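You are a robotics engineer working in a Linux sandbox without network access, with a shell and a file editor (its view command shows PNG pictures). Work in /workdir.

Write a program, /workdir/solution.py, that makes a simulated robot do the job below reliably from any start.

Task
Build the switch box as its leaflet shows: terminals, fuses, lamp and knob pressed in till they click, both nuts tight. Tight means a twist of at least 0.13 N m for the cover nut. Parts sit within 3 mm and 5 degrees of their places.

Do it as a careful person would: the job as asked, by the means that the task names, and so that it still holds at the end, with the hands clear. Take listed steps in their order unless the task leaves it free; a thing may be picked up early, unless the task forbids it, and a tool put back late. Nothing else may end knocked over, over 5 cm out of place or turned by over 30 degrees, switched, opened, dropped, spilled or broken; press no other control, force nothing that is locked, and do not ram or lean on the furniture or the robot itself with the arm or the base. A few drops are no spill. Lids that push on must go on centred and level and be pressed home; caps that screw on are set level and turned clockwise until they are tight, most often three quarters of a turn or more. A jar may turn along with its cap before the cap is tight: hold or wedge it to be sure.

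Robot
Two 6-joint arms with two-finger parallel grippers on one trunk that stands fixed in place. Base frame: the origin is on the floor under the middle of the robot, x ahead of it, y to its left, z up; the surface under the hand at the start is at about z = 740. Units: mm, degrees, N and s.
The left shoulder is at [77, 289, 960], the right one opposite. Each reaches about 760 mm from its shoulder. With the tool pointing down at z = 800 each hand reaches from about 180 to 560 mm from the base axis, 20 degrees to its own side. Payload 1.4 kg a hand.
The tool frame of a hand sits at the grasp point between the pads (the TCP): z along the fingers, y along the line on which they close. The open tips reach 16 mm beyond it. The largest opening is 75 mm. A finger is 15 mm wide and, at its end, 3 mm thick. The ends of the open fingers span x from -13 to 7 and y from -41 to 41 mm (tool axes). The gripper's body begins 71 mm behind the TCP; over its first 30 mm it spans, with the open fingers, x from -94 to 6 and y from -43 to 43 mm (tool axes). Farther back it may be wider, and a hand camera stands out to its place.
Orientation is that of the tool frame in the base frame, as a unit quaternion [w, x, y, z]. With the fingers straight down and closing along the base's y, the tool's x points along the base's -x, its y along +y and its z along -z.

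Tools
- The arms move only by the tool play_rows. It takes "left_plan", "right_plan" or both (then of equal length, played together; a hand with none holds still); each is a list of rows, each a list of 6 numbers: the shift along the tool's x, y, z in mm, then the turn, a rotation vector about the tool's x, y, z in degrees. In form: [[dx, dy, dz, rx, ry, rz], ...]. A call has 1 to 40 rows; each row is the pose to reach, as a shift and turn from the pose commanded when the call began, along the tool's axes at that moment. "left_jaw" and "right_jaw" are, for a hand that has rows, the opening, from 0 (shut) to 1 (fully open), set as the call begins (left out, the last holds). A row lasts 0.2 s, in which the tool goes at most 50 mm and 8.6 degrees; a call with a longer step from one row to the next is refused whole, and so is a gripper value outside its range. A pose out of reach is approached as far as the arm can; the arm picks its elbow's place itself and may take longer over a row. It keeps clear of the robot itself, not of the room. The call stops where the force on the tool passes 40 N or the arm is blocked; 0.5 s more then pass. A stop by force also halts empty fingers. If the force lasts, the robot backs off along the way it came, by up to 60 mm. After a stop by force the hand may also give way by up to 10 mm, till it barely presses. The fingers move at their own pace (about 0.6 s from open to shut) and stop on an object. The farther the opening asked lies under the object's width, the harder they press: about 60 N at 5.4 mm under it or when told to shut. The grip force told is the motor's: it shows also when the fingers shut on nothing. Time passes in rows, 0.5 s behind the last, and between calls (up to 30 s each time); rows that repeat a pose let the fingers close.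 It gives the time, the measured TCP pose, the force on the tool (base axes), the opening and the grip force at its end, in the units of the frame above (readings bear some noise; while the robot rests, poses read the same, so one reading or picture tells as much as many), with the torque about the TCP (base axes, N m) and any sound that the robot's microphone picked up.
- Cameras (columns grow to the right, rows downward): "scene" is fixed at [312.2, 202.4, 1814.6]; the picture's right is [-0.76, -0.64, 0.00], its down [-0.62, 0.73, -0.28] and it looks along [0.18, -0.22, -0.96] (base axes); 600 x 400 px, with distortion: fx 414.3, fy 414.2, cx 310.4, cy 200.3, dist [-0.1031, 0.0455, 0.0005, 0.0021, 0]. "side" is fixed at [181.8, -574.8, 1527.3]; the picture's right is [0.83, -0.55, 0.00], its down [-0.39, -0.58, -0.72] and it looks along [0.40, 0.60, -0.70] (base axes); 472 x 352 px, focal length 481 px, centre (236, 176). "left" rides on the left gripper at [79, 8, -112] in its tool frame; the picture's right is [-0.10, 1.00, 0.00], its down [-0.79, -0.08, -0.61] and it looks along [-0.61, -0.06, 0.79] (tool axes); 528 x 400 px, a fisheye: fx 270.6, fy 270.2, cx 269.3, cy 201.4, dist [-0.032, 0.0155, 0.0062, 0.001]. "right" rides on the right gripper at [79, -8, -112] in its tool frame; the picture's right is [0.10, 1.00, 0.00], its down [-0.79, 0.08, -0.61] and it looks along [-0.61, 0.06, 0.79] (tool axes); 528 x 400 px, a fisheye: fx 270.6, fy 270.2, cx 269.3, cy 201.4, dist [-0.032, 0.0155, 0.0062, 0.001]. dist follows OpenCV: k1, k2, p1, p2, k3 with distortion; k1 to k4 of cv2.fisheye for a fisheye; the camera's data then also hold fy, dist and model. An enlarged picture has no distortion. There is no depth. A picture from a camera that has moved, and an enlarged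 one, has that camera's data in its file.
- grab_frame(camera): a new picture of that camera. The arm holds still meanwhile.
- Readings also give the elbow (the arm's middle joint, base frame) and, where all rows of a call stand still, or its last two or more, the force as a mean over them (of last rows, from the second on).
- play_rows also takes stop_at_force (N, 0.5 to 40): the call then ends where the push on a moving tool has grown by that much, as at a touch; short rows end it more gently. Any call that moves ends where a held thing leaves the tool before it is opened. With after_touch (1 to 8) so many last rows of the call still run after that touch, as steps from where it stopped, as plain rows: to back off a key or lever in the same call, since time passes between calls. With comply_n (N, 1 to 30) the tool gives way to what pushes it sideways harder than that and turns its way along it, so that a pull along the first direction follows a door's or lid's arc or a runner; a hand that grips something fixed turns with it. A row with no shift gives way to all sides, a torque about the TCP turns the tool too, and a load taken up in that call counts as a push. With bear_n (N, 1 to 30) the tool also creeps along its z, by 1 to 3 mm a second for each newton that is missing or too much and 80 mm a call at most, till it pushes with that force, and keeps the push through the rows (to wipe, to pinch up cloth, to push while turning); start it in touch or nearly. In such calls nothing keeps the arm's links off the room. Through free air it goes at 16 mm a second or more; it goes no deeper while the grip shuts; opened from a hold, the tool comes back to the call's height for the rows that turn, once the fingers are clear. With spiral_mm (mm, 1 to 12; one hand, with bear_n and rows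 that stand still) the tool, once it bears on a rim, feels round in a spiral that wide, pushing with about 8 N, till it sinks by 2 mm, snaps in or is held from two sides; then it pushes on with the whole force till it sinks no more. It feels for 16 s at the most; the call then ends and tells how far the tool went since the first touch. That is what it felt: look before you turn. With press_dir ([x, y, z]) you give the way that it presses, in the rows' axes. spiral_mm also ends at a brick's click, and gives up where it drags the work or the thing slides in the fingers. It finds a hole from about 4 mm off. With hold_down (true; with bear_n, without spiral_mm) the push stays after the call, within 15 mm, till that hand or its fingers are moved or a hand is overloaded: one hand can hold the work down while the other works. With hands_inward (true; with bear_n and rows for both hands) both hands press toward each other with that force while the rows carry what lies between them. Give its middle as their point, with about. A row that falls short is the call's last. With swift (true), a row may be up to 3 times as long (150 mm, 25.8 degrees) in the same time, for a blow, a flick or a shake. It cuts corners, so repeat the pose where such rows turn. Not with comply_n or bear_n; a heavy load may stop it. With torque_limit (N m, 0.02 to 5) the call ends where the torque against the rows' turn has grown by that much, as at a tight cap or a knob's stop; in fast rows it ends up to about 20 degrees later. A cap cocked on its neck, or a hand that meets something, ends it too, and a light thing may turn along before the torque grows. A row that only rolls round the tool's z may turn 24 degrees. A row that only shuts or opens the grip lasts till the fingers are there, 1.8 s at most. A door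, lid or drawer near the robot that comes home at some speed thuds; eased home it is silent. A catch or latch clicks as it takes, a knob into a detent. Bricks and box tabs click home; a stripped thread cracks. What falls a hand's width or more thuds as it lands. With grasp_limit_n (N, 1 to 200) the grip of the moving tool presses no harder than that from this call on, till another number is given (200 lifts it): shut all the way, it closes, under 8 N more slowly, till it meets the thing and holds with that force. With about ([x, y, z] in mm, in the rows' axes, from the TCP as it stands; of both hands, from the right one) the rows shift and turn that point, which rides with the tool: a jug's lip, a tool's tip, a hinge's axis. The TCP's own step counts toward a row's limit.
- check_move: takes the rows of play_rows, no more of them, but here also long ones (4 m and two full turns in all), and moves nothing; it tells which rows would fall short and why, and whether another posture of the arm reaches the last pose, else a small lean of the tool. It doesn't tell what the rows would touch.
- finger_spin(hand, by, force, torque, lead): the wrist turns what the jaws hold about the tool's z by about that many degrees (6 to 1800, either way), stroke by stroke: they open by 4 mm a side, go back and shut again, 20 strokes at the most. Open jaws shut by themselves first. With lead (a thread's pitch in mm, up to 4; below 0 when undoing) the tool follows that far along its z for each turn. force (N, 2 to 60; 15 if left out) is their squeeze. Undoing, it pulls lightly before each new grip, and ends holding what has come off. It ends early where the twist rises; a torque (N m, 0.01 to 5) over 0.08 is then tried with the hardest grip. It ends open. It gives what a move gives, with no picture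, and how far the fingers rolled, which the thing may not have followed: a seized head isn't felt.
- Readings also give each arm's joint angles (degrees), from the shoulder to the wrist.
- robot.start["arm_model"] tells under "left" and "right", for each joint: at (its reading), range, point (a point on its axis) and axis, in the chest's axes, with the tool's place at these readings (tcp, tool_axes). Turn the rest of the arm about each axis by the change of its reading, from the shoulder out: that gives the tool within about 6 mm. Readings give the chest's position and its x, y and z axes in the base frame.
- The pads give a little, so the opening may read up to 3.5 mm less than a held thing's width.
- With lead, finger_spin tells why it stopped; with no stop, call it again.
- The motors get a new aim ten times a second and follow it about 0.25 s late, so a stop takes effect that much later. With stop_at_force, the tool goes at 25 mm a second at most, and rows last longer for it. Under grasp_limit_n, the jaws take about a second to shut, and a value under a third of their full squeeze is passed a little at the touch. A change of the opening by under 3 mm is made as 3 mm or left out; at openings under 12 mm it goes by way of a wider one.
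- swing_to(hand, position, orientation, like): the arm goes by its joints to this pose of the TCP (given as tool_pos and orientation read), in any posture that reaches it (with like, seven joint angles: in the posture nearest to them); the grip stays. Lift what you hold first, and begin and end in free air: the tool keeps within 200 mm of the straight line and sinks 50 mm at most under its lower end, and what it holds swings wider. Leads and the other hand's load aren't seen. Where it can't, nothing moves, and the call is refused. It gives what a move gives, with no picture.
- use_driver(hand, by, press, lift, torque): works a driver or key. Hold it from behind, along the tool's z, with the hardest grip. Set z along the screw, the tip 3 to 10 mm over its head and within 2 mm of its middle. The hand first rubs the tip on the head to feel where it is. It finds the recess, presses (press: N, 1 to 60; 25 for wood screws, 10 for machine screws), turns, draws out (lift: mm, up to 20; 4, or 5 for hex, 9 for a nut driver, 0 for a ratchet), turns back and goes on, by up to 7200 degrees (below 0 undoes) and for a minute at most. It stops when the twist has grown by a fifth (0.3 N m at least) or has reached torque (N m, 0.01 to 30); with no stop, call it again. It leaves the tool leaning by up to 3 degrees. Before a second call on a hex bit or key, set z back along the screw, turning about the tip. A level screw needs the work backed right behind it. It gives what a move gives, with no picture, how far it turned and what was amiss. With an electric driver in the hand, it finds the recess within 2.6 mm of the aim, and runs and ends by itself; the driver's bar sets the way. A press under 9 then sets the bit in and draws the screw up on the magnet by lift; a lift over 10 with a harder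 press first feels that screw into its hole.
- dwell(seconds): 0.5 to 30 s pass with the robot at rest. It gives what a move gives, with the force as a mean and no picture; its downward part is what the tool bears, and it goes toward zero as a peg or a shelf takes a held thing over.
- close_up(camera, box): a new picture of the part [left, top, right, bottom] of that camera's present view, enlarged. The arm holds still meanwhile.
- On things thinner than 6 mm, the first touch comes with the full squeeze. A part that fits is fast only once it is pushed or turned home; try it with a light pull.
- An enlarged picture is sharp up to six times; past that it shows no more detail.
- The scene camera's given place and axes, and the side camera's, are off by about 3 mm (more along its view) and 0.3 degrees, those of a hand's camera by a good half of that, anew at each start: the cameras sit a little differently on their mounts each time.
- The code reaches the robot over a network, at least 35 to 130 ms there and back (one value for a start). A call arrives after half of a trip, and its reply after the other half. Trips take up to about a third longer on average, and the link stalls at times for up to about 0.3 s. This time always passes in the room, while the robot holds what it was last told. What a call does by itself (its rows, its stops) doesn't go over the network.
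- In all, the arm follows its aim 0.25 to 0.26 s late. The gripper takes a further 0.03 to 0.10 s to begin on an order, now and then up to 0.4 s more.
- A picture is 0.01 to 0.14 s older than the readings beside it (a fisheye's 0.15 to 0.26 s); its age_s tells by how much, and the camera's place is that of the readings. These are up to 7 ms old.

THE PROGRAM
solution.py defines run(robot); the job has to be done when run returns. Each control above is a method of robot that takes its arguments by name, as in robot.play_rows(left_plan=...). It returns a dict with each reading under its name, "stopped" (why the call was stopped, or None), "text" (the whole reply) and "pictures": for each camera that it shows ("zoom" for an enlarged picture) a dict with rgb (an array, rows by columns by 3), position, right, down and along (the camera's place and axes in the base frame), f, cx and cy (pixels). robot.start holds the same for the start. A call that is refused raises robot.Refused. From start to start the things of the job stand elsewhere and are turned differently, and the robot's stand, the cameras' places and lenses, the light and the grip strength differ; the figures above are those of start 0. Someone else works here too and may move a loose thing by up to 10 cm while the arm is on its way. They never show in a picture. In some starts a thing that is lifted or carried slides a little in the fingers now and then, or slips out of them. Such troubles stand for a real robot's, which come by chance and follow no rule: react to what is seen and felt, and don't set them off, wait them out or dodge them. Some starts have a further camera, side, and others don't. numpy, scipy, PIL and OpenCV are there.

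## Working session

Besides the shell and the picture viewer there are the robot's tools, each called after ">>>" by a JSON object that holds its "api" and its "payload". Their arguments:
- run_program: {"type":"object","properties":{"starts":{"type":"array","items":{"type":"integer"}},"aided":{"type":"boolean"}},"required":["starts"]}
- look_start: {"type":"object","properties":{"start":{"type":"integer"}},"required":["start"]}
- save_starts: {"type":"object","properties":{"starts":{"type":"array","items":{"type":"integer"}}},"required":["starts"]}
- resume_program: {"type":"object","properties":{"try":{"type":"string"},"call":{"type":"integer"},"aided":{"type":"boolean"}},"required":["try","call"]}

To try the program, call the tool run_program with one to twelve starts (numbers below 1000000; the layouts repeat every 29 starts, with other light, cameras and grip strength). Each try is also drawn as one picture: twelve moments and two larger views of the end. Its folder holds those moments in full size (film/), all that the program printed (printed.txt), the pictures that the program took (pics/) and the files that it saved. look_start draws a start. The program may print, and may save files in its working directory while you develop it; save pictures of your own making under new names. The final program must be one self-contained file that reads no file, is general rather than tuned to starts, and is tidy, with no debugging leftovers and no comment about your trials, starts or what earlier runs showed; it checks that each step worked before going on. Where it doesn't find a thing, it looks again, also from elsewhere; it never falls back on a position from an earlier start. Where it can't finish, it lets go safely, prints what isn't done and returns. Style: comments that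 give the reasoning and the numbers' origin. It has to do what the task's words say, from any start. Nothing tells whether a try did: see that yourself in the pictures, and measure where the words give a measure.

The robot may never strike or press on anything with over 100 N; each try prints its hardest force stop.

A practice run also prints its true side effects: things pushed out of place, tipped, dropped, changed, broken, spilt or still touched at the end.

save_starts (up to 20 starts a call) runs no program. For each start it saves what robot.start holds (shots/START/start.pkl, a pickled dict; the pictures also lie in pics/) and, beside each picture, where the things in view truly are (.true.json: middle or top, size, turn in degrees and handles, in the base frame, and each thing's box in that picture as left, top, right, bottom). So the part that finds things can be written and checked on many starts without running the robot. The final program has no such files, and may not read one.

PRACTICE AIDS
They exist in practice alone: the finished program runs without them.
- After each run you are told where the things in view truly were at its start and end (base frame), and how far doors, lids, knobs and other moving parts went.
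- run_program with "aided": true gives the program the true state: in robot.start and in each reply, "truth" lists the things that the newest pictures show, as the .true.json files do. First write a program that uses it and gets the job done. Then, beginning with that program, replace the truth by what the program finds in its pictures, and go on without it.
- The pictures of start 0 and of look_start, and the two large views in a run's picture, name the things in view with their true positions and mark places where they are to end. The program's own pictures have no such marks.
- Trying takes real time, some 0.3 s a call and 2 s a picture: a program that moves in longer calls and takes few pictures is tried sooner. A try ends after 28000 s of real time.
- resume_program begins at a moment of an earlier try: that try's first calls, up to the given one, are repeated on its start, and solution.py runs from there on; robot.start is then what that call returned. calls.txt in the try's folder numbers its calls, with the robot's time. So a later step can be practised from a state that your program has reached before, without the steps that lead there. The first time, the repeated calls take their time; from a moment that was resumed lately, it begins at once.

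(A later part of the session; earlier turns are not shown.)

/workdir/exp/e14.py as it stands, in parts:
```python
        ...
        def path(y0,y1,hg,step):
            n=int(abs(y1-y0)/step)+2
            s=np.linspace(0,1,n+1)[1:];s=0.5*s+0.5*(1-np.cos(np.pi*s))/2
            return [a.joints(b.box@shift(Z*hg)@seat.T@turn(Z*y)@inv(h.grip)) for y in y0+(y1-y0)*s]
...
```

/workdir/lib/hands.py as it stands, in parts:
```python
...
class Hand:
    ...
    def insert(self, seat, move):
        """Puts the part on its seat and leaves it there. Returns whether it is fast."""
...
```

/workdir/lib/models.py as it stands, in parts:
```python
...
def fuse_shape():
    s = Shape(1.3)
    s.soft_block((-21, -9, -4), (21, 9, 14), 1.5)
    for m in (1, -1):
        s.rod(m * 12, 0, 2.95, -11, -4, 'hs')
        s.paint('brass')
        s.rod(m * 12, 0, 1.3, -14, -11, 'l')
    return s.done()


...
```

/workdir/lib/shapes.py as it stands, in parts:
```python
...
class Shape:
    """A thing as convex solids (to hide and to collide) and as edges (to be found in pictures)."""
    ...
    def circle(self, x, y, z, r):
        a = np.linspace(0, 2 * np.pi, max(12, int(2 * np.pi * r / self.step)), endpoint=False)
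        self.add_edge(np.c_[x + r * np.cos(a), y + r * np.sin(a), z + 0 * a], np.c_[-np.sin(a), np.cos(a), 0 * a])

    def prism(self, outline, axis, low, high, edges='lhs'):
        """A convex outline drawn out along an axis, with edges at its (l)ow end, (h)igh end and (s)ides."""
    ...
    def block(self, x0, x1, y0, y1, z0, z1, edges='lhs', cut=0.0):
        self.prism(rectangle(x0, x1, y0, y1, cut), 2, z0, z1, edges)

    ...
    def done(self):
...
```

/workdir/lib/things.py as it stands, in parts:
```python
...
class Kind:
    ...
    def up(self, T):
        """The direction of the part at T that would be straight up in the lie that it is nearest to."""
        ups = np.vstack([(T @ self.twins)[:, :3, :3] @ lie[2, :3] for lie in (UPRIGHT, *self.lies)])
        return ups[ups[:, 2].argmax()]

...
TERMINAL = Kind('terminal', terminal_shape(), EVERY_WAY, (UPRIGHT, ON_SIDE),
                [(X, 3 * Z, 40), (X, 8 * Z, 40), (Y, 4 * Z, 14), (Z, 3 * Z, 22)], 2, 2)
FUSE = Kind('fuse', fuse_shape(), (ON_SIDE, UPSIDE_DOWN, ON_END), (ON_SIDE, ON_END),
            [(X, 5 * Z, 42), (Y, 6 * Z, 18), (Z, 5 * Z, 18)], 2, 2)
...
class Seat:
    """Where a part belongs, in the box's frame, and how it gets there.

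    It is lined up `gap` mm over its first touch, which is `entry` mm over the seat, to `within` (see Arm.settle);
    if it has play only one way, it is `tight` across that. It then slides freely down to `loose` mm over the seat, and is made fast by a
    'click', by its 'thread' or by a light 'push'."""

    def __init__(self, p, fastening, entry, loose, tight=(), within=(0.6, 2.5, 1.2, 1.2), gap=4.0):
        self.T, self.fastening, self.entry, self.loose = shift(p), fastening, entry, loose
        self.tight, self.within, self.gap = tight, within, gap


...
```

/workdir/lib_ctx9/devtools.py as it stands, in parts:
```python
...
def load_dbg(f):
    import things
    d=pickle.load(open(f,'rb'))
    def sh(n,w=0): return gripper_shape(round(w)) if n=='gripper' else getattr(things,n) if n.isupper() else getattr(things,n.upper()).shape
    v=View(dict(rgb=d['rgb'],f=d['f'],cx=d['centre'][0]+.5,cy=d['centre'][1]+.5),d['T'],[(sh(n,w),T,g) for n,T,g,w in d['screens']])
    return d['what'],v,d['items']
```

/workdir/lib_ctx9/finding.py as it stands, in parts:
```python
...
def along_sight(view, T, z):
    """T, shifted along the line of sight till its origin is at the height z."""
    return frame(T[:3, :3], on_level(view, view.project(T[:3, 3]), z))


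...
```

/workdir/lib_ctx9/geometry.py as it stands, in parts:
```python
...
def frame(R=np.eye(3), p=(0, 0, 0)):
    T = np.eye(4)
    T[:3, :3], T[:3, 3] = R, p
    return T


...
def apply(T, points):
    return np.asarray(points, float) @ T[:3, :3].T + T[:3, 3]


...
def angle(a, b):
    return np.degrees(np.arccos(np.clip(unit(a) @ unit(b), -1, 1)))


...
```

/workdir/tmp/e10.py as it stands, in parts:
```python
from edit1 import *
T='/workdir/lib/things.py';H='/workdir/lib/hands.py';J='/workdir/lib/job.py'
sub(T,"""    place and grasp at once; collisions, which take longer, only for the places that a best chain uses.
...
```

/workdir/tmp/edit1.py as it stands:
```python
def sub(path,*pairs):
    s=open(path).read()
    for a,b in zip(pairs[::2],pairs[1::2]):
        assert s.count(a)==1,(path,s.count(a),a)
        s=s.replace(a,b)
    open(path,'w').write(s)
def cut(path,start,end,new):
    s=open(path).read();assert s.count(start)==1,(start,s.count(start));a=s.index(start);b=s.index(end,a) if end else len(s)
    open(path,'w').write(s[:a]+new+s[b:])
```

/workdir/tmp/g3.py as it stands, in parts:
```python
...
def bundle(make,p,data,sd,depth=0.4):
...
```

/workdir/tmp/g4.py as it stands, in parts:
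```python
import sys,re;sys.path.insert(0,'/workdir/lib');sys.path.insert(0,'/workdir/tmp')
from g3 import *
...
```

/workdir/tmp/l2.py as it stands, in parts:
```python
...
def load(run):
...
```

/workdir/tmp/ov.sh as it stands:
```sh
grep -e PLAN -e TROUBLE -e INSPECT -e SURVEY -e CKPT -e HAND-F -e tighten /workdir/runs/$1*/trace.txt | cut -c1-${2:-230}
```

```bash
cd /workdir; python3 - <<'EOF'
import sys;sys.path.insert(0,'tmp')
from edit1 import *
sub('lib/things.py',"""    if it has play only one way, it is `tight` across that. It then slides freely down to `loose` mm over the seat, and is made fast by a
    'click', by its 'thread' or by a light 'push'.""","""    if it has play only one way, it is `tight` across that. It then slides freely down to `loose` mm over the seat,
    and is made fast by a 'click', by its 'thread' or by a light 'push'.""")
EOF
python3 tmp/g1.py 034 term fuse grom panel | cut -c1-130 | awk '!(/--- pick/ && p){print} {p=/--- pick/}' | cut -d'|' -f1,3; grep -h 'refit' runs/034*/trace.txt | grep -v -e knob -e nut -e lamp | sed 's/  */ /g; s/\[ /[/g' | cut -d']' -f1-4 | cut -c1-130
```

```text
--- pick
15 green term el 78 los  -0.6 dz   0.5 sw  0.8 | los  -0.6 dz   0.5 sw  0.9 f 0.65 sd 0
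--- pick
17 green term el 33 los   0.4 dz   0.1 sw  1.6 | los   0.4 dz   0.1 sw  1.6 f 0.79 sd 0
20 green term el 33 los   0.6 dz  -0.1 sw  1.6 | los   0.6 dz  -0.1 sw  1.6 f 0.75 sd 0
      landed [0. 0. 0.] [-0.02 -1.08 -5.73]
--- pick
24 blue termi el 56 los   0.5 dz  -0.4 sw  1.6 | los   0.5 dz  -0.4 sw  1.6 f 0.78 sd 0
--- pick
26 blue termi el 5 los  -0.3 dz  -1.1 sw  0.2 | los  -0.3 dz  -1.1 sw  0.5 f 0.85 sd 0.
--- pick
28 blue termi el 60 los   2.1 dz  -1.4 sw  1.1 | los   2.1 dz  -1.4 sw  1.0 f 0.74 sd 0
31 blue termi el 58 los   2.6 dz  -1.7 sw  1.0 | los   2.0 dz  -1.2 sw  1.1 f 0.69 sd 0
      landed [0. 0. 0.] [-0.45  0.28 -8.59]
33 blue termi el 58 los   4.2 dz  -2.7 sw -0.1 | los   3.6 dz  -2.3 sw  0.2 f 0.71 sd 1
      landed [-0.  -0.6 -0. ] [ 0.08  0.57 -8.17]
35 blue termi el 59 los   4.4 dz  -3.0 sw -0.3 | los   3.6 dz  -2.3 sw  0.2 f 0.71 sd 1
      landed [0.  0.6 0. ] [-0.26 -0.93 -7.28]
--- pick
43 grey termi el 17 los   0.6 dz  -0.4 sw  0.7 | los   0.6 dz  -0.4 sw  0.7 f 0.78 sd 0
--- pick
45 grey termi el 5 los  -1.8 dz   0.4 sw  0.2 | los  -1.8 dz   0.4 sw  0.2 f 0.89 sd 0.
--- pick
47 grey termi el 36 los  -2.1 dz   0.3 sw  1.3 | los  -2.1 dz   0.3 sw  1.3 f 0.68 sd 0
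50 grey termi el 35 los  -1.3 dz   0.2 sw -1.5 | los  -1.3 dz  -0.2 sw  1.5 f 0.66 sd 0
      landed [0. 0. 0.] [ 0.5  -0.06 -2.74]
--- pick
54 fuse carri el 32 los   4.0 dz  -1.6 sw  0.8 | los   3.9 dz  -1.6 sw  0.9 f 0.74 sd 0
--- pick
56 fuse carri el 5 los   0.7 dz   1.6 sw -1.2 | los   0.7 dz   1.6 sw -1.2 f 0.80 sd 0.
59 fuse carri el 6 los   0.8 dz   1.5 sw -1.3 | los   0.4 dz   1.5 sw -1.3 f 0.93 sd 3.
60 fuse carri el 5 los   0.9 dz   1.5 sw -1.2 | los   0.8 dz   1.5 sw -1.1 f 0.82 sd 0.
63 fuse carri el 6 los   0.9 dz   1.5 sw -1.3 | los   0.4 dz   1.5 sw -1.3 f 0.94 sd 3.
64 fuse carri el 6 los   0.6 dz   1.5 sw -1.1 | los  -0.6 dz   1.5 sw  0.5 f 0.74 sd 0.
67 fuse carri el 6 los   0.7 dz   1.5 sw -1.2 | los  -0.5 dz   1.5 sw  1.0 f 0.94 sd 3.
      landed [0.6 0.  0. ] [ 1.19  0.32 -8.33]
--- pick
71 fuse carri el 81 los   1.8 dz  -2.0 sw -1.4 | los   1.8 dz  -2.1 sw -1.3 f 0.88 sd 0
--- pick
74 fuse carri el 24 los  -1.9 dz   1.6 sw  0.2 | los  -1.7 dz   1.5 sw  0.1 f 0.68 sd 0
77 fuse carri el 25 los  -2.4 dz   1.7 sw  0.2 | los  -1.8 dz   1.5 sw  0.1 f 0.72 sd 0
      landed [0. 0. 0.] [ 0.36  0.21 -9.24]
--- pick
83 cable grom el 28 los   0.4 dz  -0.3 sw -0.1 | los   0.4 dz  -0.3 sw -0.1 f 0.68 sd 0
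86 cable grom el 27 los   0.3 dz  -0.2 sw -0.1 | los   0.3 dz  -0.2 sw -0.1 f 0.69 sd 0
      landed [0. 0. 0.] [  0.2   -0.03 -21.03]
88 cable grom el 28 los   0.3 dz  -0.2 sw -0.2 | los   0.3 dz  -0.2 sw -0.2 f 0.69 sd 0
      landed [-0.6 -0.  -0. ] [  1.03  -0.25 -17.2 ]
--- pick
92 cable grom el 4 los  -0.8 dz  -0.7 sw  0.5 | los  -0.8 dz  -0.7 sw  0.5 f 0.89 sd 0.
--- pick
94 cable grom el 37 los  -0.6 dz   0.6 sw -0.0 | los  -0.6 dz   0.6 sw -0.0 f 0.69 sd 0
97 cable grom el 37 los  -1.1 dz   0.7 sw  1.0 | los  -0.6 dz   0.5 sw  0.2 f 0.69 sd 0
      landed [0. 0. 0.] [  1.17   0.77 -17.55]
--- pick
101 cover pane el 39 los   0.2 dz   0.6 sw  0.1 | los   0.2 dz   0.6 sw  0.1 f 0.85 sd 
104 cover pane el 38 los   0.0 dz   0.8 sw -0.1 | los   0.0 dz   0.8 sw -0.1 f 0.94 sd 
      landed [0. 0. 0.] [  1.29   0.14 -12.57]
--- pick
[48 116s] refit green terminal 228 0.76 0.68 [473.2 -144.24 758.8 ] [0.13 0.92 -0.19] [0.21 -0.51 0.45
[63 168s] refit green terminal 247 0.74 0.16 [395.1 -3.85 766.18] [0.32 -1.48 0.18] [-0.01 -0.08 0.24
[86 231s] refit green terminal 201 0.79 0.47 [539.48 83.18 770.99] [-0.01 -0.06 0.39] [-0.4 -0.08 0.43
[89 254s] refit blue terminal 256 0.84 3.90 [327.26 -152.75 748.03] [1.25 0.01 1.04] [0.79 -1.08 0.1 
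[103 294s] refit blue terminal 177 0.90 0.47 [396.09 -3.24 760.49] [0.96 0.09 1.5 ] [-0.14 -0.08 -0.04
[117 337s] refit blue terminal 233 0.72 0.13 [395.4 118.07 766. ] [-0.48 1.11 0.01] [0.05 -0.13 0.27
[159 464s] refit blue terminal 137 0.66 3.38 [539.47 99.68 771.89] [0.02 0.02 1.29] [-1.16 0.27 0.82
[173 502s] refit blue terminal 124 0.70 3.58 [540.28 99.59 771.14] [-0.04 -0.07 0.54] [1.11 0.5 1.01
[177 516s] refit grey terminal 308 0.78 0.76 [647.49 -84.67 759.45] [0.08 0.11 0.46] [-0.56 -0.19 0.09
[199 592s] refit grey terminal 235 0.76 0.68 [628.65 -111.97 758.78] [-0.58 1.1 -0.22] [-0.36 -0.39 0.24
[217 640s] refit grey terminal 183 0.81 1.38 [388.78 118.67 759.16] [-3.07 0.88 0.16] [0.6 -0.05 0.2 
[232 683s] refit grey terminal 232 0.75 0.67 [396.28 357.84 765.76] [0.68 2.05 -0.23] [-0.3 0.2 -1.92
[256 743s] refit grey terminal 160 0.51 1.22 [538.62 117.32 771.04] [-0.09 0.04 0.44] [-0.57 -0.24 0.83
[259 758s] refit fuse carrier 121 0.59 0.51 [547.1 -77.71 760.06] [1.18 1.34 -0.94] [-0.13 -0.25 -0.46
[273 800s] refit fuse carrier 140 0.88 2.87 [389.41 -0.68 761.9 ] [-2.58 2.31 0.91] [-0.46 -0.87 0.92
[329 961s] refit fuse carrier 124 0.83 4.58 [538.54 52.61 774.28] [-0.09 0.43 -0.12] [-0.96 0.44 -0.56
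[331 967s] refit fuse carrier 114 0.74 1.25 [603.39 -171.02 760.06] [-1. 1.03 -0.94] [0.42 -0.54 0.96
[350 1033s] refit fuse carrier 126 0.82 0.43 [558.6 -167.69 767.06] [0.81 -1.42 -0.94] [0.13 0.1 1.54
[377 1108s] refit fuse carrier 145 0.70 1.42 [538.34 21.91 773.81] [-0. -0.07 -0.59] [-0.73 -0.34 0.01
[381 1121s] refit cable grommet 189 0.00 0.00 [519.5 287.47 764.62] [-0.26 0.01 0.02] [-0. -0. -0.09
[401 1172s] refit cable grommet 201 0.80 0.20 [427.73 255.83 765.02] [-0.58 0.72 0.42] [0.19 0.15 0.01
[431 1245s] refit cable grommet 154 0.85 0.90 [492.52 157.18 780.61] [-0.15 0.19 -0.69] [-0.31 0.05 0.1 
[434 1253s] refit cable grommet 105 0.72 0.45 [336.94 50.09 748.06] [-0.72 -0.31 1.51] [-0.14 -0.04 0.31
[450 1306s] refit cable grommet 203 0.86 0.46 [395.85 -1.92 765.27] [1.65 0.88 0.67] [-0.1 0.27 -0.06
[471 1358s] refit cable grommet 151 0.71 0.39 [492.68 -23.08 781.1 ] [-0.01 -0.12 -0.2 ] [0.09 0.13 0.59
[474 1367s] refit cover panel 426 0.95 0.42 [608.79 292.45 765.11] [-0.3 0.3 -1.39] [-0.06 -0.21 -0. 
[495 1417s] refit cover panel 414 0.96 7.73 [522.31 66.83 795.63] [-0.83 0.02 -0.87] [0.01 0.18 -0.07
```

```bash
cd /workdir; cat > tmp/g6.py <<'EOF'
import sys,re;sys.path.insert(0,'/workdir/lib');sys.path.insert(0,'/workdir/tmp')
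from g4 import *
import finding
def soft(s,low,high,r,n):
    s.block(*np.c_[low,high].ravel(),'');s.rounding[len(s.hulls)-1]=.35*r
    middle,half,axes=np.add(low,high)/2,np.subtract(high,low)/2-r,np.eye(3)
    for k,a,b in itertools.product(range(3),(-1,1),(-1,1)):
        a,b=a*axes[k-1],b*axes[k-2]
        for t in np.linspace(-half[k],half[k],n[k]+2)[1:-1]: s.soft.append([middle+(a+b)*half+t*axes[k],axes[k],a*r,b*r])
def fuse(X_,Y_,zb,zt,r):
    s=Shape(1.3);soft(s,(-X_,-Y_,zb),(X_,Y_,zt),r,(30,11,11))
    for m in (1,-1):
        s.rod(m*12,0,2.95,-11,-4,'hs');s.rod(m*12,0,1.3,-14,-11,'l')
    return s.done()
def term(X_,Y_,zb,zt,r):
    s=Shape(1.3);soft(s,(-X_,-Y_,zb),(X_,Y_,zt),r,(30,9,16))
    for m in (1,-1):
        s.prism([(m*20,-8),(m*20,-14),(m*13.4,-14),(m*11.3,-10.9),(m*11.3,-8)],1,-7,7);s.circle(m*9,0,14.2,3.5)
    return s.done()
def known(name,kind):
    out=[]
    for f in sorted(glob.glob('/workdir/runs/0[23]*/dbg/*.pkl')):
        d=pickle.load(open(f,'rb'))
        if d['what']=='refit' and d['items'][0][0]==name:
            w,v,items=load_dbg(f);T=items[0][1];up=kind.up(T)
            if angle(up,Z)>2.5: continue
            T=frame(rot(np.degrees(np.cross(up,Z)))@T[:3,:3],T[:3,3]);low=apply(T,kind.shape.corners)[:,2].min()
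            for fl in (752.3,740.3,752+(22.4-14 if name=='fuse' else 18.6-14)):
                if abs(low-fl)<2.2 and (fl<753 or T[2,2]>.99): out.append((f[-22:],v,finding.along_sight(v,T,T[2,3]-low+fl),low-fl,fl));break
    return out
for name,kind,make,P in (('fuse',FUSE,fuse,dict(X_=21,Y_=9,zb=-4,zt=14,r=1.5)),('terminal',TERMINAL,term,dict(X_=20,Y_=7,zb=-8,zt=14,r=.8))):
    D=known(name,kind)
    for fl in sorted({d[4] for d in D}): print(name,fl,np.array([d[3] for d in D if d[4]==fl]))
    bundle(make,P,[d[:3] for d in D],dict(X_=1,Y_=1,zb=.3,zt=.3,r=.01),1.0)
EOF
python3 tmp/g6.py
```

```text
fuse 740.3 [-2.14]
fuse 752.3 [-0.89 -1.62 -0.65 -1.43 -0.97 -1.81 -0.8  -0.95 -1.35 -1.96  2.05 -0.32 -1.24  0.6  -1.24  0.76]
fuse 760.4 [-0.23  0.08 -0.21 -0.12 -0.59]
22 found 0.66 {'X_': (20.86, 0.02), 'Y_': (8.97, 0.02), 'zb': (-3.79, 0.03), 'zt': (14.02, 0.04), 'r': (1.5, 0.01)}
mean shift [-0.14 -0.15 -0.  ]
terminal 740.3 [-0.67 -0.91 -0.68 -0.34 -0.82 -0.66 -1.18  0.97  0.78  0.73]
terminal 752.3 [-0.87 -0.39 -1.23 -1.48 -0.63 -0.42  0.39  1.16 -0.1   0.38 -1.81 -0.23 -0.51 -0.37 -0.32  0.58 -0.79 -0.5  -0.12  1.19 -0.3   0.15 -0.52 -0.14 -0.54]
terminal 756.6 [0.13 0.33 0.92 0.45 0.47 1.66 0.41 0.3  0.63 0.19 0.47 0.47 0.54 0.35 0.52 0.57 0.41 0.57 0.39 1.29 0.54 0.44]
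57 found 0.67 {'X_': (19.94, 0.01), 'Y_': (7.03, 0.01), 'zb': (-7.89, 0.02), 'zt': (14.0, 0.01), 'r': (0.8, 0.01)}
mean shift [0.01 0.05 0.16]
```

```bash
cd /workdir; sed -i 's/s.soft_block((-21, -9, -4), (21, 9, 14), 1.5)/s.soft_block((-20.9, -8.97, -3.9), (20.9, 8.97, 14), 1.5)/' lib/models.py; cp exp/dev.py solution.py; python3 tmp/p2.py 10 | tail -15 | cut -c1-200
```

```text
10 moves 21 20s 
   cover nu 1.1s l w21 d7.0 BD0>BD0 (0.0,0.0)@-130,190,11 | l w21 d1.5 BD35>CD55 (0.0,0.5) stroke 96
```

>>> {"api": "run_program", "payload": {"starts": [68]}}

```text
start 68: the program ran to its end; ended at 1953 s after 1030 calls; force stops 0; side effects: none; picture: runs/035_start68/film.png
truly, at the start (base frame, mm): cable grommet middle [422.0, 190.0, 765.0], turned -15.0 degrees; cable grommet middle [365.0, 220.0, 765.0], turned 14.0 degrees; cover panel middle [606.0, 345.0, 776.0], turned -90.0 degrees; grey terminal middle [654.0, -108.0, 759.0], turned 179.0 degrees; blue terminal middle [338.0, -103.0, 747.0], turned 40.0 degrees; green terminal middle [422.0, -113.0, 759.0], turned -105.0 degrees; fuse carrier middle [503.0, -104.0, 761.0], turned 155.0 degrees; cover nut middle [444.0, 465.0, 751.0], turned -1.0 degrees; fuse carrier middle [600.0, -90.0, 761.0], turned 91.0 degrees; cover nut middle [403.0, -21.0, 759.0], turned 104.0 degrees; pilot lamp middle [556.0, -175.0, 768.0], turned 90.0 degrees; fluted knob middle [459.0, -61.0, 760.0], turned 97.0 degrees; switch box middle [521.0, 120.0, 781.0], turned -90.0 degrees; assembly board middle [521.0, 120.0, 752.0], turned -90.0 degrees; top tool cabinet drawer middle [-100.0, -617.0, 872.0], slid to 0.0 (shut 0.0, open 375.0)
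truly, at the end (base frame, mm): cable grommet middle [492.0, 202.0, 781.0], turned 94.0 degrees; cable grommet middle [505.0, 22.0, 781.0], turned 94.0 degrees; cover panel middle [528.0, 114.0, 806.0], turned -86.0 degrees; grey terminal middle [540.0, 166.0, 771.0], turned 94.0 degrees; blue terminal middle [542.0, 149.0, 771.0], turned 95.0 degrees; green terminal middle [543.0, 132.0, 771.0], turned 94.0 degrees; fuse carrier middle [545.0, 100.0, 774.0], turned -86.0 degrees; cover nut middle [534.0, 39.0, 803.0], turned -30.0 degrees; fuse carrier middle [548.0, 70.0, 774.0], turned -86.0 degrees; cover nut middle [523.0, 191.0, 803.0], turned -125.0 degrees; pilot lamp middle [495.0, 72.0, 796.0], turned 178.0 degrees; fluted knob middle [489.0, 152.0, 804.0], turned 161.0 degrees; ear defenders middle [100.0, -750.0, 1001.0], turned 170.0 degrees; safety goggles middle [-100.0, -650.0, 997.0], turned -170.0 degrees; top tool cabinet drawer middle [-100.0, -617.0, 872.0], slid to 0.0 (shut 0.0, open 375.0); second tool cabinet drawer middle [-100.0, -617.0, 779.0], slid to 0.0 (shut 0.0, open 375.0)
truly, parts that move: top tool cabinet drawer slides from 0 (shut) to 375 (open) mm: 0 at the start, 0 to 0 on the way, 0 at the end; second tool cabinet drawer slides from 0 (shut) to 375 (open) mm: 0 at the start, 0 to 0 on the way, 0 at the end
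fuse carrier: the fuse carrier is not where it was
fuse carrier: the fuse carrier has slid too far in the fingers
fuse carrier: the fuse carrier has slid too far in the fingers
cover nut: stopped in row 13 (left hand): the held thing left the tool; the commanded pose is now the measured one
cover nut: stopped in row 15 (left hand): the held thing left the tool; the commanded pose is now the measured one
cover nut: stopped in row 11 (left hand): the held thing left the tool; the commanded pose is now the measured one
The switch box is built.
```

View /workdir/runs/035_start68/film.png

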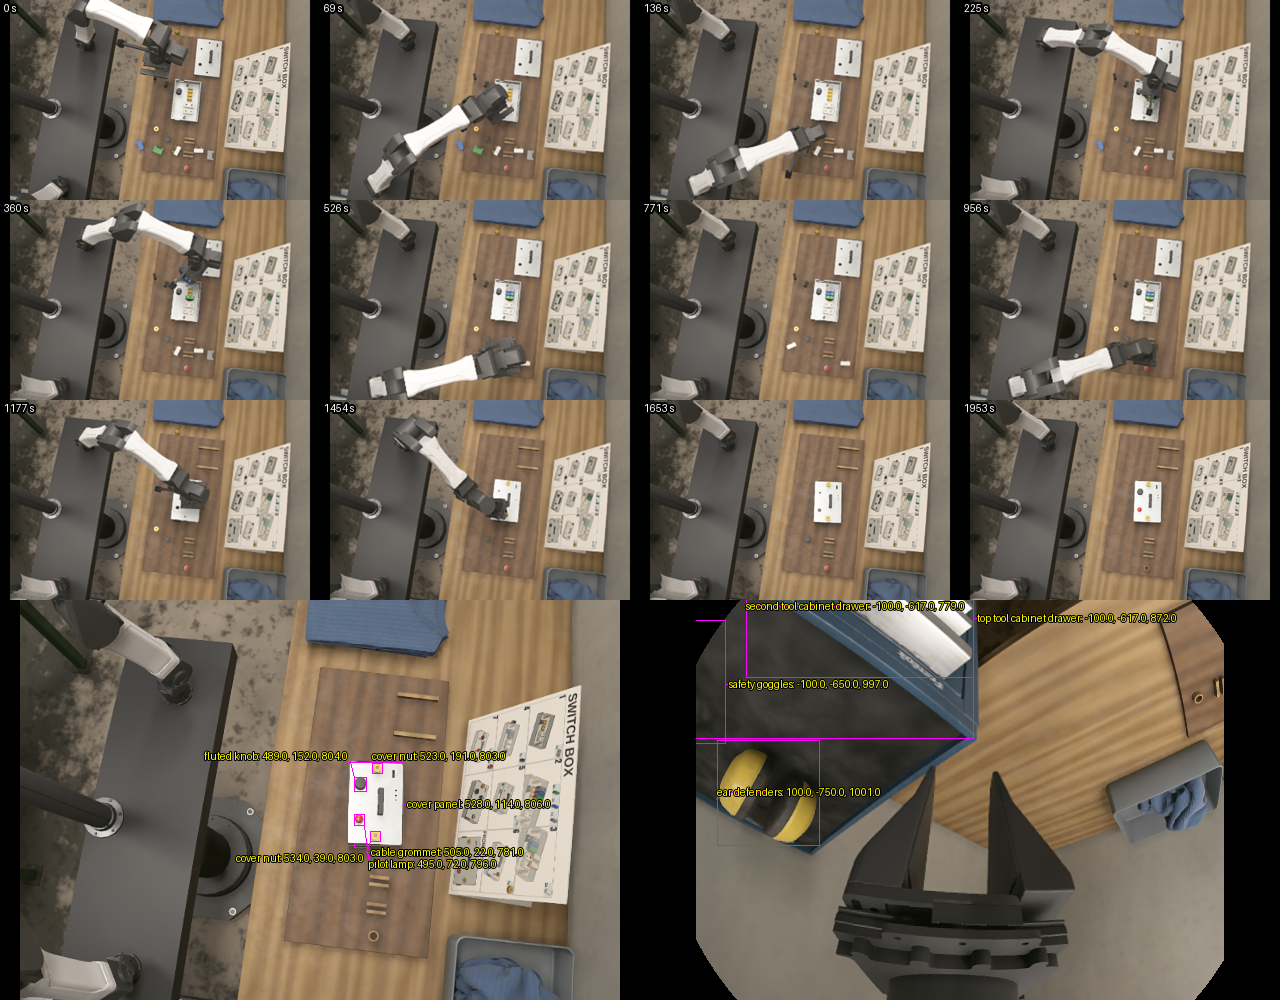

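```bash
cd /workdir; tmp/ov.sh 035 250; grep -e landed -e '] box' runs/035*/trace.txt | sed 's/  */ /g; s/\[ /[/g' | awk '/box/{b=$0;next}{print substr($0,1,110), "|", substr(b,index(b,"box"))}'
```

```text
[25 40s] SURVEY missing ['cover nut']  #1
[51 115s] SURVEY missing ['cover nut']  #14
[53 120s] SURVEY missing ['cover nut']  #15
[57 132s] SURVEY missing []  #16
[57 132s] CKPT 57 green terminal t= 107.00 
[57 138s] PLAN green terminal 3.53 ['r w40 d4.0 BD0>BD0 (0.0,0.0)@-129,-211,7', 'r w40 d1.5 BD35>CD55 (0.0,0.0)@-130,-51,14', 'l w40 d10.0 CD0>BD0 (0.0,0.0)'] 
[116 299s] INSPECT green terminal [ 0.01  0.17  0.62 -0.54  0.03 -0.29] 0.70 
[116 299s] CKPT 116 blue terminal t= 240.10 
[116 306s] PLAN blue terminal 3.77 ['l w40 d4.0 BD5>BD5 (0.0,0.0)@-130,270,7', 'l w40 d1.5 BD35>CD55 (0.0,0.0)@-30,290,14', 'l w40 d4.0 CD0>BD0 (0.0,0.1)'] 
[174 464s] INSPECT blue terminal [ 0.01  0.03  0.52 -0.89 -0.09  0.63] 0.62 
[174 464s] CKPT 174 grey terminal t= 380.80 
[174 465s] PLAN grey terminal 3.08 ['r w40 d1.5 CD45>BD45 (0.2,0.0)@-128,-209,14', 'l w40 d1.5 CD25>CD25 (0.0,0.4)'] 
[218 568s] INSPECT grey terminal [-0.03  0.09  0.49 -0.43 -0.27 -0.07] 0.58 
[218 568s] CKPT 218 fuse carrier t= 476.10 
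[218 569s] PLAN fuse carrier 3.32 ['r w18 d4.0 CD30>CD30 (0.0,0.0)@-128,-209,9', 'r w42 d1.5 BD35>CD55 (0.0,0.9)'] 
[222 581s] TROUBLE fuse carrier the fuse carrier is not where it was 
[242 613s] SURVEY missing ['cover nut']  #49
[245 629s] SURVEY missing ['cover nut']  #50
[247 633s] SURVEY missing ['cover nut']  #51
[249 637s] SURVEY missing ['cover nut']  #52
[253 647s] SURVEY missing []  #53
[253 647s] PLAN fuse carrier 3.27 ['r w42 d4.0 CD10>CD10 (0.0,0.0)@-129,-210,9', 'r w42 d1.5 BD35>CD55 (0.0,0.9)'] 
[277 707s] TROUBLE fuse carrier the fuse carrier has slid too far in the fingers 
[303 759s] SURVEY missing ['cover nut']  #58
[306 775s] SURVEY missing ['cover nut']  #59
[308 779s] SURVEY missing ['cover nut']  #60
[310 783s] SURVEY missing ['cover nut']  #61
[314 792s] SURVEY missing []  #62
[314 793s] PLAN fuse carrier 2.69 ['r w42 d1.5 BD35>CD55 (0.0,0.9)'] 
[325 822s] TROUBLE fuse carrier the fuse carrier has slid too far in the fingers 
[351 879s] SURVEY missing ['cover nut']  #65
[354 895s] SURVEY missing ['cover nut']  #66
[356 899s] SURVEY missing ['cover nut']  #67
[358 903s] SURVEY missing ['cover nut']  #68
[362 913s] SURVEY missing []  #69
[362 914s] PLAN fuse carrier 3.00 ['r w42 d1.5 CD45>BD45 (0.0,0.1)@36,-236,16', 'r w18 d1.5 CD50>CD50 (0.1,0.2)'] 
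[420 1077s] INSPECT fuse carrier [-0.11 -0.05 -0.35 -0.51 -1.04 -0.17] 0.61 
[420 1077s] CKPT 420 fuse carrier t= 882.30 
[420 1078s] PLAN fuse carrier 4.42 ['r w18 d1.5 CD35>CD35 (0.0,0.0)@-129,-49,9', 'r w42 d1.5 CD50>BD40 (0.0,0.1)@37,-234,16', 'r w18 d1.5 CD45>CD45 (0.1,0.4)'] 
[546 1428s] INSPECT fuse carrier [ 0.08 -0.18  0.04  0.91 -1.02 -0.09] 0.69 
[546 1428s] CKPT 546 cable grommet t= 1064.00 
[546 1428s] PLAN cable grommet 1.03 ['l w13 d10.0 CD15>CD15 (0.0,0.0)'] 
[576 1494s] INSPECT cable grommet [-0.15 -0.48 -0.32 -0.34  0.15 -0.12] 0.83 
[576 1494s] CKPT 576 cable grommet t= 1117.40 
[576 1494s] PLAN cable grommet 1.04 ['l w13 d10.0 CD20>CD20 (0.0,0.0)'] 
[598 1544s] INSPECT cable grommet [-0.16 -0.22 -0.67 -0.1   0.05  0.2 ] 0.81 
[598 1544s] CKPT 598 cover panel t= 1151.80 
[598 1544s] PLAN cover panel 1.08 ['l w60 d10.0 CD25>CD25 (0.0,0.1)'] 
[624 1596s] INSPECT cover panel [-0.77 -0.26 -0.65 -0.03  0.16 -0.12] 0.96 
[624 1596s] CKPT 624 cover nut t= 1189.50 
[624 1597s] PLAN cover nut 1.09 ['l w21 d4.0 CD10>CD10 (0.0,0.0)'] 
[645 1652s] INSPECT cover nut [ 0.02  0.09  6.04 -0.03 -0.09  0.  ] 0.58 
[709 1964s] tighten stop stopped in row 27 (left hand): the torque grew by the amount asked; the commanded pose is now the measured one [ 0.12 -0.18 -0.14] [-0.9  0.   4.5] 60.00 [ -0.22   0.16   0.78   0.57   0.25 105.12] [] 
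[716 1974s] INSPECT cover nut [ 0.03  0.19  0.21 -0.02  0.1   0.  ] 0.58 
[716 1974s] CKPT 716 cover nut t= 1392.70 
[716 1975s] PLAN cover nut 2.80 ['l w21 d7.0 BD0>BD0 (0.0,0.0)@-128,272,11', 'l w21 d1.5 BD35>CD55 (0.0,0.5)'] 
[752 2077s] INSPECT cover nut [ 0.23 -0.06  6.43  0.14  0.07  0.  ] 0.71 
[778 2221s] TROUBLE cover nut stopped in row 13 (left hand): the held thing left the tool; the commanded pose is now the measured one 
[801 2247s] SURVEY missing []  #153
[805 2255s] INSPECT cover nut [ 0.3  -0.12  4.58  0.13  0.06  0.  ] 0.81 
[816 2304s] TROUBLE cover nut stopped in row 15 (left hand): the held thing left the tool; the commanded pose is now the measured one 
[839 2328s] SURVEY missing []  #157
[843 2336s] INSPECT cover nut [ 0.25 -0.12  4.33  0.18  0.07  0.  ] 0.82 
[861 2421s] TROUBLE cover nut stopped in row 11 (left hand): the held thing left the tool; the commanded pose is now the measured one 
[884 2447s] SURVEY missing []  #161
[888 2455s] INSPECT cover nut [ 0.32 -0.16  3.75  0.21  0.07  0.  ] 0.80 
[923 2641s] tighten free [-0.15 -0.11  0.02] [-3.3  1.  12.9] 59.70 [ 5.58  0.24  8.03  0.76 -1.47 84.33] [] 
[928 2668s] tighten free [-0.13 -0.16  0.05] [-4.7  2.7 14.9] 60.20 [ 6.04 -1.07  8.14  0.63 -1.6  84.38] [] 
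[933 2697s] tighten free [-0.09 -0.11  0.04] [-3.8  1.5 14. ] 59.50 [ 5.67 -0.85  8.07  0.66 -1.52 84.71] [] 
[941 2732s] tighten free [-0.21 -0.12  0.04] [-4.   2.4 12.9] 60.00 [ 5.66  1.23  8.85  0.99 -1.7  84.2 ] [] 
[946 2745s] INSPECT cover nut [ 0.18 -0.06  1.1   0.28  0.04  0.  ] 0.72 
[962 2814s] tighten free [-0.07 -0.1   0.04] [-2.6  1.2 14.4] 60.00 [ 5.51  0.59  8.36  0.7  -1.55 84.51] [] 
[967 2846s] tighten stop stopped in row 22 (left hand): the torque grew by the amount asked; the commanded pose is now the measured one [ 0.02 -0.16 -0.04] [-1.5  1.1  2. ] 60.30 [ 3.7   4.58  2.23  0.67 -0.21 84.55] [] 
[974 2858s] INSPECT cover nut [ 0.32  0.02  0.33  0.25 -0.02 -0.  ] 0.75 
[974 2858s] CKPT 974 fluted knob t= 1851.10 
[974 2861s] PLAN fluted knob 1.14 ['l w27 d4.0 BD10>BD10 (0.0,0.0)'] 
[1001 2928s] INSPECT fluted knob [-0.05  0.17  0.36  0.09  0.23  0.  ] 0.67 
[1001 2928s] CKPT 1001 pilot lamp t= 1896.40 
[1001 2928s] PLAN pilot lamp 1.27 ['r w18 d1.5 CD30>CD30 (0.0,0.1)'] 
[1028 2996s] INSPECT pilot lamp [ 0.27 -0.22 -0.99  0.65  0.27 -0.  ] 0.62 
[108 278s] landed [0. 0. 0.] [0.29 -0.45 -4.61 0.75 -0.59 0.66] [-4.4 1.7 0.9] [-15.83 55.99 65. 55.21 2.29 10 | box [-0.24 0.21 0. -0. 0. -0.03] 
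[166 442s] landed [0. 0. 0.] [1.6 0.04 -3.25 0.07 0.14 -1.14] [-4.3 2. 0.8] [-15.09 54.52 65.71 57.1 6. 110.4  | box [-0.17 -0.15 0. -0. 0. -0.04] 
[210 548s] landed [0. 0. 0.] [1.04 0.11 -3.67 0.85 0.19 0.55] [-3.7 0.6 0.1] [-12.43 51.3 72.01 47.51 -21.81 - | box [-1.11 -1.31 -0. -0. 0. -0.18] 
[400 1021s] landed [0. 0. -0.] [0.59 -1.3 -9.71 -0.03 0.41 -0.02] [-2.7 -3.2 3.1] [48.38 63.7 58.86 17.57 -35. | box [-0.78 0.35 0. -0. 0. -0.02] 
[411 1052s] landed [-1.2 -0.07 0. ] [1.05 -0.6 -8.99 0.64 0.12 0.09] [-5.3 -6.3 2.7] [48.21 63.84 58.51 18.5 - | box [-1.11 -1.52 -0. -0. 0. -0.15] 
[472 1214s] landed [0. 0. -0.] [0.39 -0.43 -10.16 0.06 -0.33 -0.09] [-3. -2.4 3. ] [44.59 59.11 64.58 19.28 -2 | box [-0.88 -1.36 -0. -0. 0. -0.19] 
[480 1237s] landed [-1.2 -0.07 0. ] [1.04 0.35 -9.62 -0.25 -0.14 0.01] [-2.8 -2.9 3.2] [44.69 58.57 65.76 18.2 | box [-0.55 -1.45 -0. -0. 0. -0.31] 
[494 1276s] landed [1.2 0.07 -0. ] [-0.67 -0.4 -10.11 -0.45 0.39 0.41] [-2.8 -2.4 3.8] [44.8 58.79 65.61 17.82 | box [-0.25 -1.83 -0. -0. 0. -0.28] 
[503 1304s] landed [-0. 0. 0.] [-0.62 -0.14 -9.59 -0.05 -0.58 -0.27] [-5.5 -5.8 3. ] [44.49 59.19 64.41 19.22  | box [-0.75 -1.48 -0. -0. 0. -0.24] 
[510 1323s] landed [0.04 -0.6 -0. ] [0.37 -0.1 -9.36 -0.13 -0.02 -0.04] [-5. -5.4 2.9] [44.71 58.8 65.52 18.12 | box [-0.37 -1.66 -0. -0. 0. -0.25] 
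[519 1349s] landed [-0.04 0.6 0. ] [0.06 -0.41 -9.66 -0.43 0. -0.19] [-3.6 -3.6 3.5] [44.62 58.82 65.44 18.13  | box [-0.85 -1.29 -0. -0. 0. -0.18] 
[527 1374s] landed [0. 0. -0.] [-0.11 0.11 -9.86 -0.19 0.01 0.42] [-3.1 -2.7 4.2] [44.83 59.07 64.91 18.72 -30 | box [-0.37 -1.75 -0. -0. 0. -0.19] 
[537 1403s] landed [-2.4 -0.15 0. ] [1.73 -0.39 -9.32 -0.41 -0.49 0.04] [-1.7 -1.7 1.5] [44.72 59.01 64.93 19. | box [-0.56 -1.67 -0. -0. 0. -0.18] 
[569 1478s] landed [0. 0. 0.] [1.07 -0.38 -17.54 -0.18 -0.23 -1.84] [-2.7 0.6 0.2] [-13.39 38.07 92.47 31.58 6 | box [-0.13 -1.81 -0. -0. 0. -0.02] 
[591 1528s] landed [0. 0. 0.] [0.78 -0.16 -19.06 0.15 0.07 -1.14] [-2.8 2.7 1.3] [-35.06 50.07 70.87 38.88 13. | box [-0.17 -1.74 -0. 0. -0. 0.1 ] 
[617 1579s] landed [0. -0. -0.] [0.96 -0.57 -11.65 -0.66 0.03 -0.09] [-1.8 1.6 -1.2] [-24.07 41.35 82.99 28.37 | box [0.08 -1.37 -0. 0. -0. 0.12] 
[638 1636s] landed [0. -0. -0.] [0.48 -0.34 -9.79 -0.18 0.39 0.47] [-2.5 1.6 0.9] [-14.33 48.17 69.77 48.99 1. | box [-0.03 -1.77 -0. 0. -0. 0.01] 
[746 2062s] landed [0. -0. -0.] [0.19 -0.43 -8.81 -0.77 -0.25 -0.14] [-0.7 1.6 1.7] [-36.71 33.3 114.18 -22.61 | box [-0.9 -1.44 -0. 0. -0. 0.22] 
[992 2902s] landed [-0. -0. -0.] [0.82 -0.47 -2.33 -0.42 -1.15 2.5 ] [-2.4 1.4 0.4] [-29.17 49.7 71.82 58.32 1 | box [7.08 -4.53 -0. 0. -0. 4.28] 
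[1018 2968s] landed [0. 0. -0.] [0.84 0.28 -12.87 -0.75 0.46 0.31] [-1.4 -3.1 0.8] [39.91 54.08 61.19 34.9 4.7 | box [6.55 -4.56 -0. 0. -0. 4.28] 
```

```bash
cd /workdir; ls; wc -l lib/*; ls runs | tail -5
```

```text
build.py
exp
lib
lib_ctx4
lib_ctx5
lib_ctx7
lib_ctx9
pics
runs
shots
solution.py
src
start0
tmp
      0 lib/__pycache__
    270 lib/arm.py
     46 lib/devtools.py
    205 lib/finding.py
    170 lib/geometry.py
    519 lib/hands.py
      7 lib/head.txt
    208 lib/job.py
    216 lib/models.py
    136 lib/shapes.py
    379 lib/things.py
     55 lib/tracing.py
    215 lib/vision.py
   2426 total
031_start56
032_start56
033_start56
034_start85
035_start68wc: lib/__pycache__: Is a directory
```

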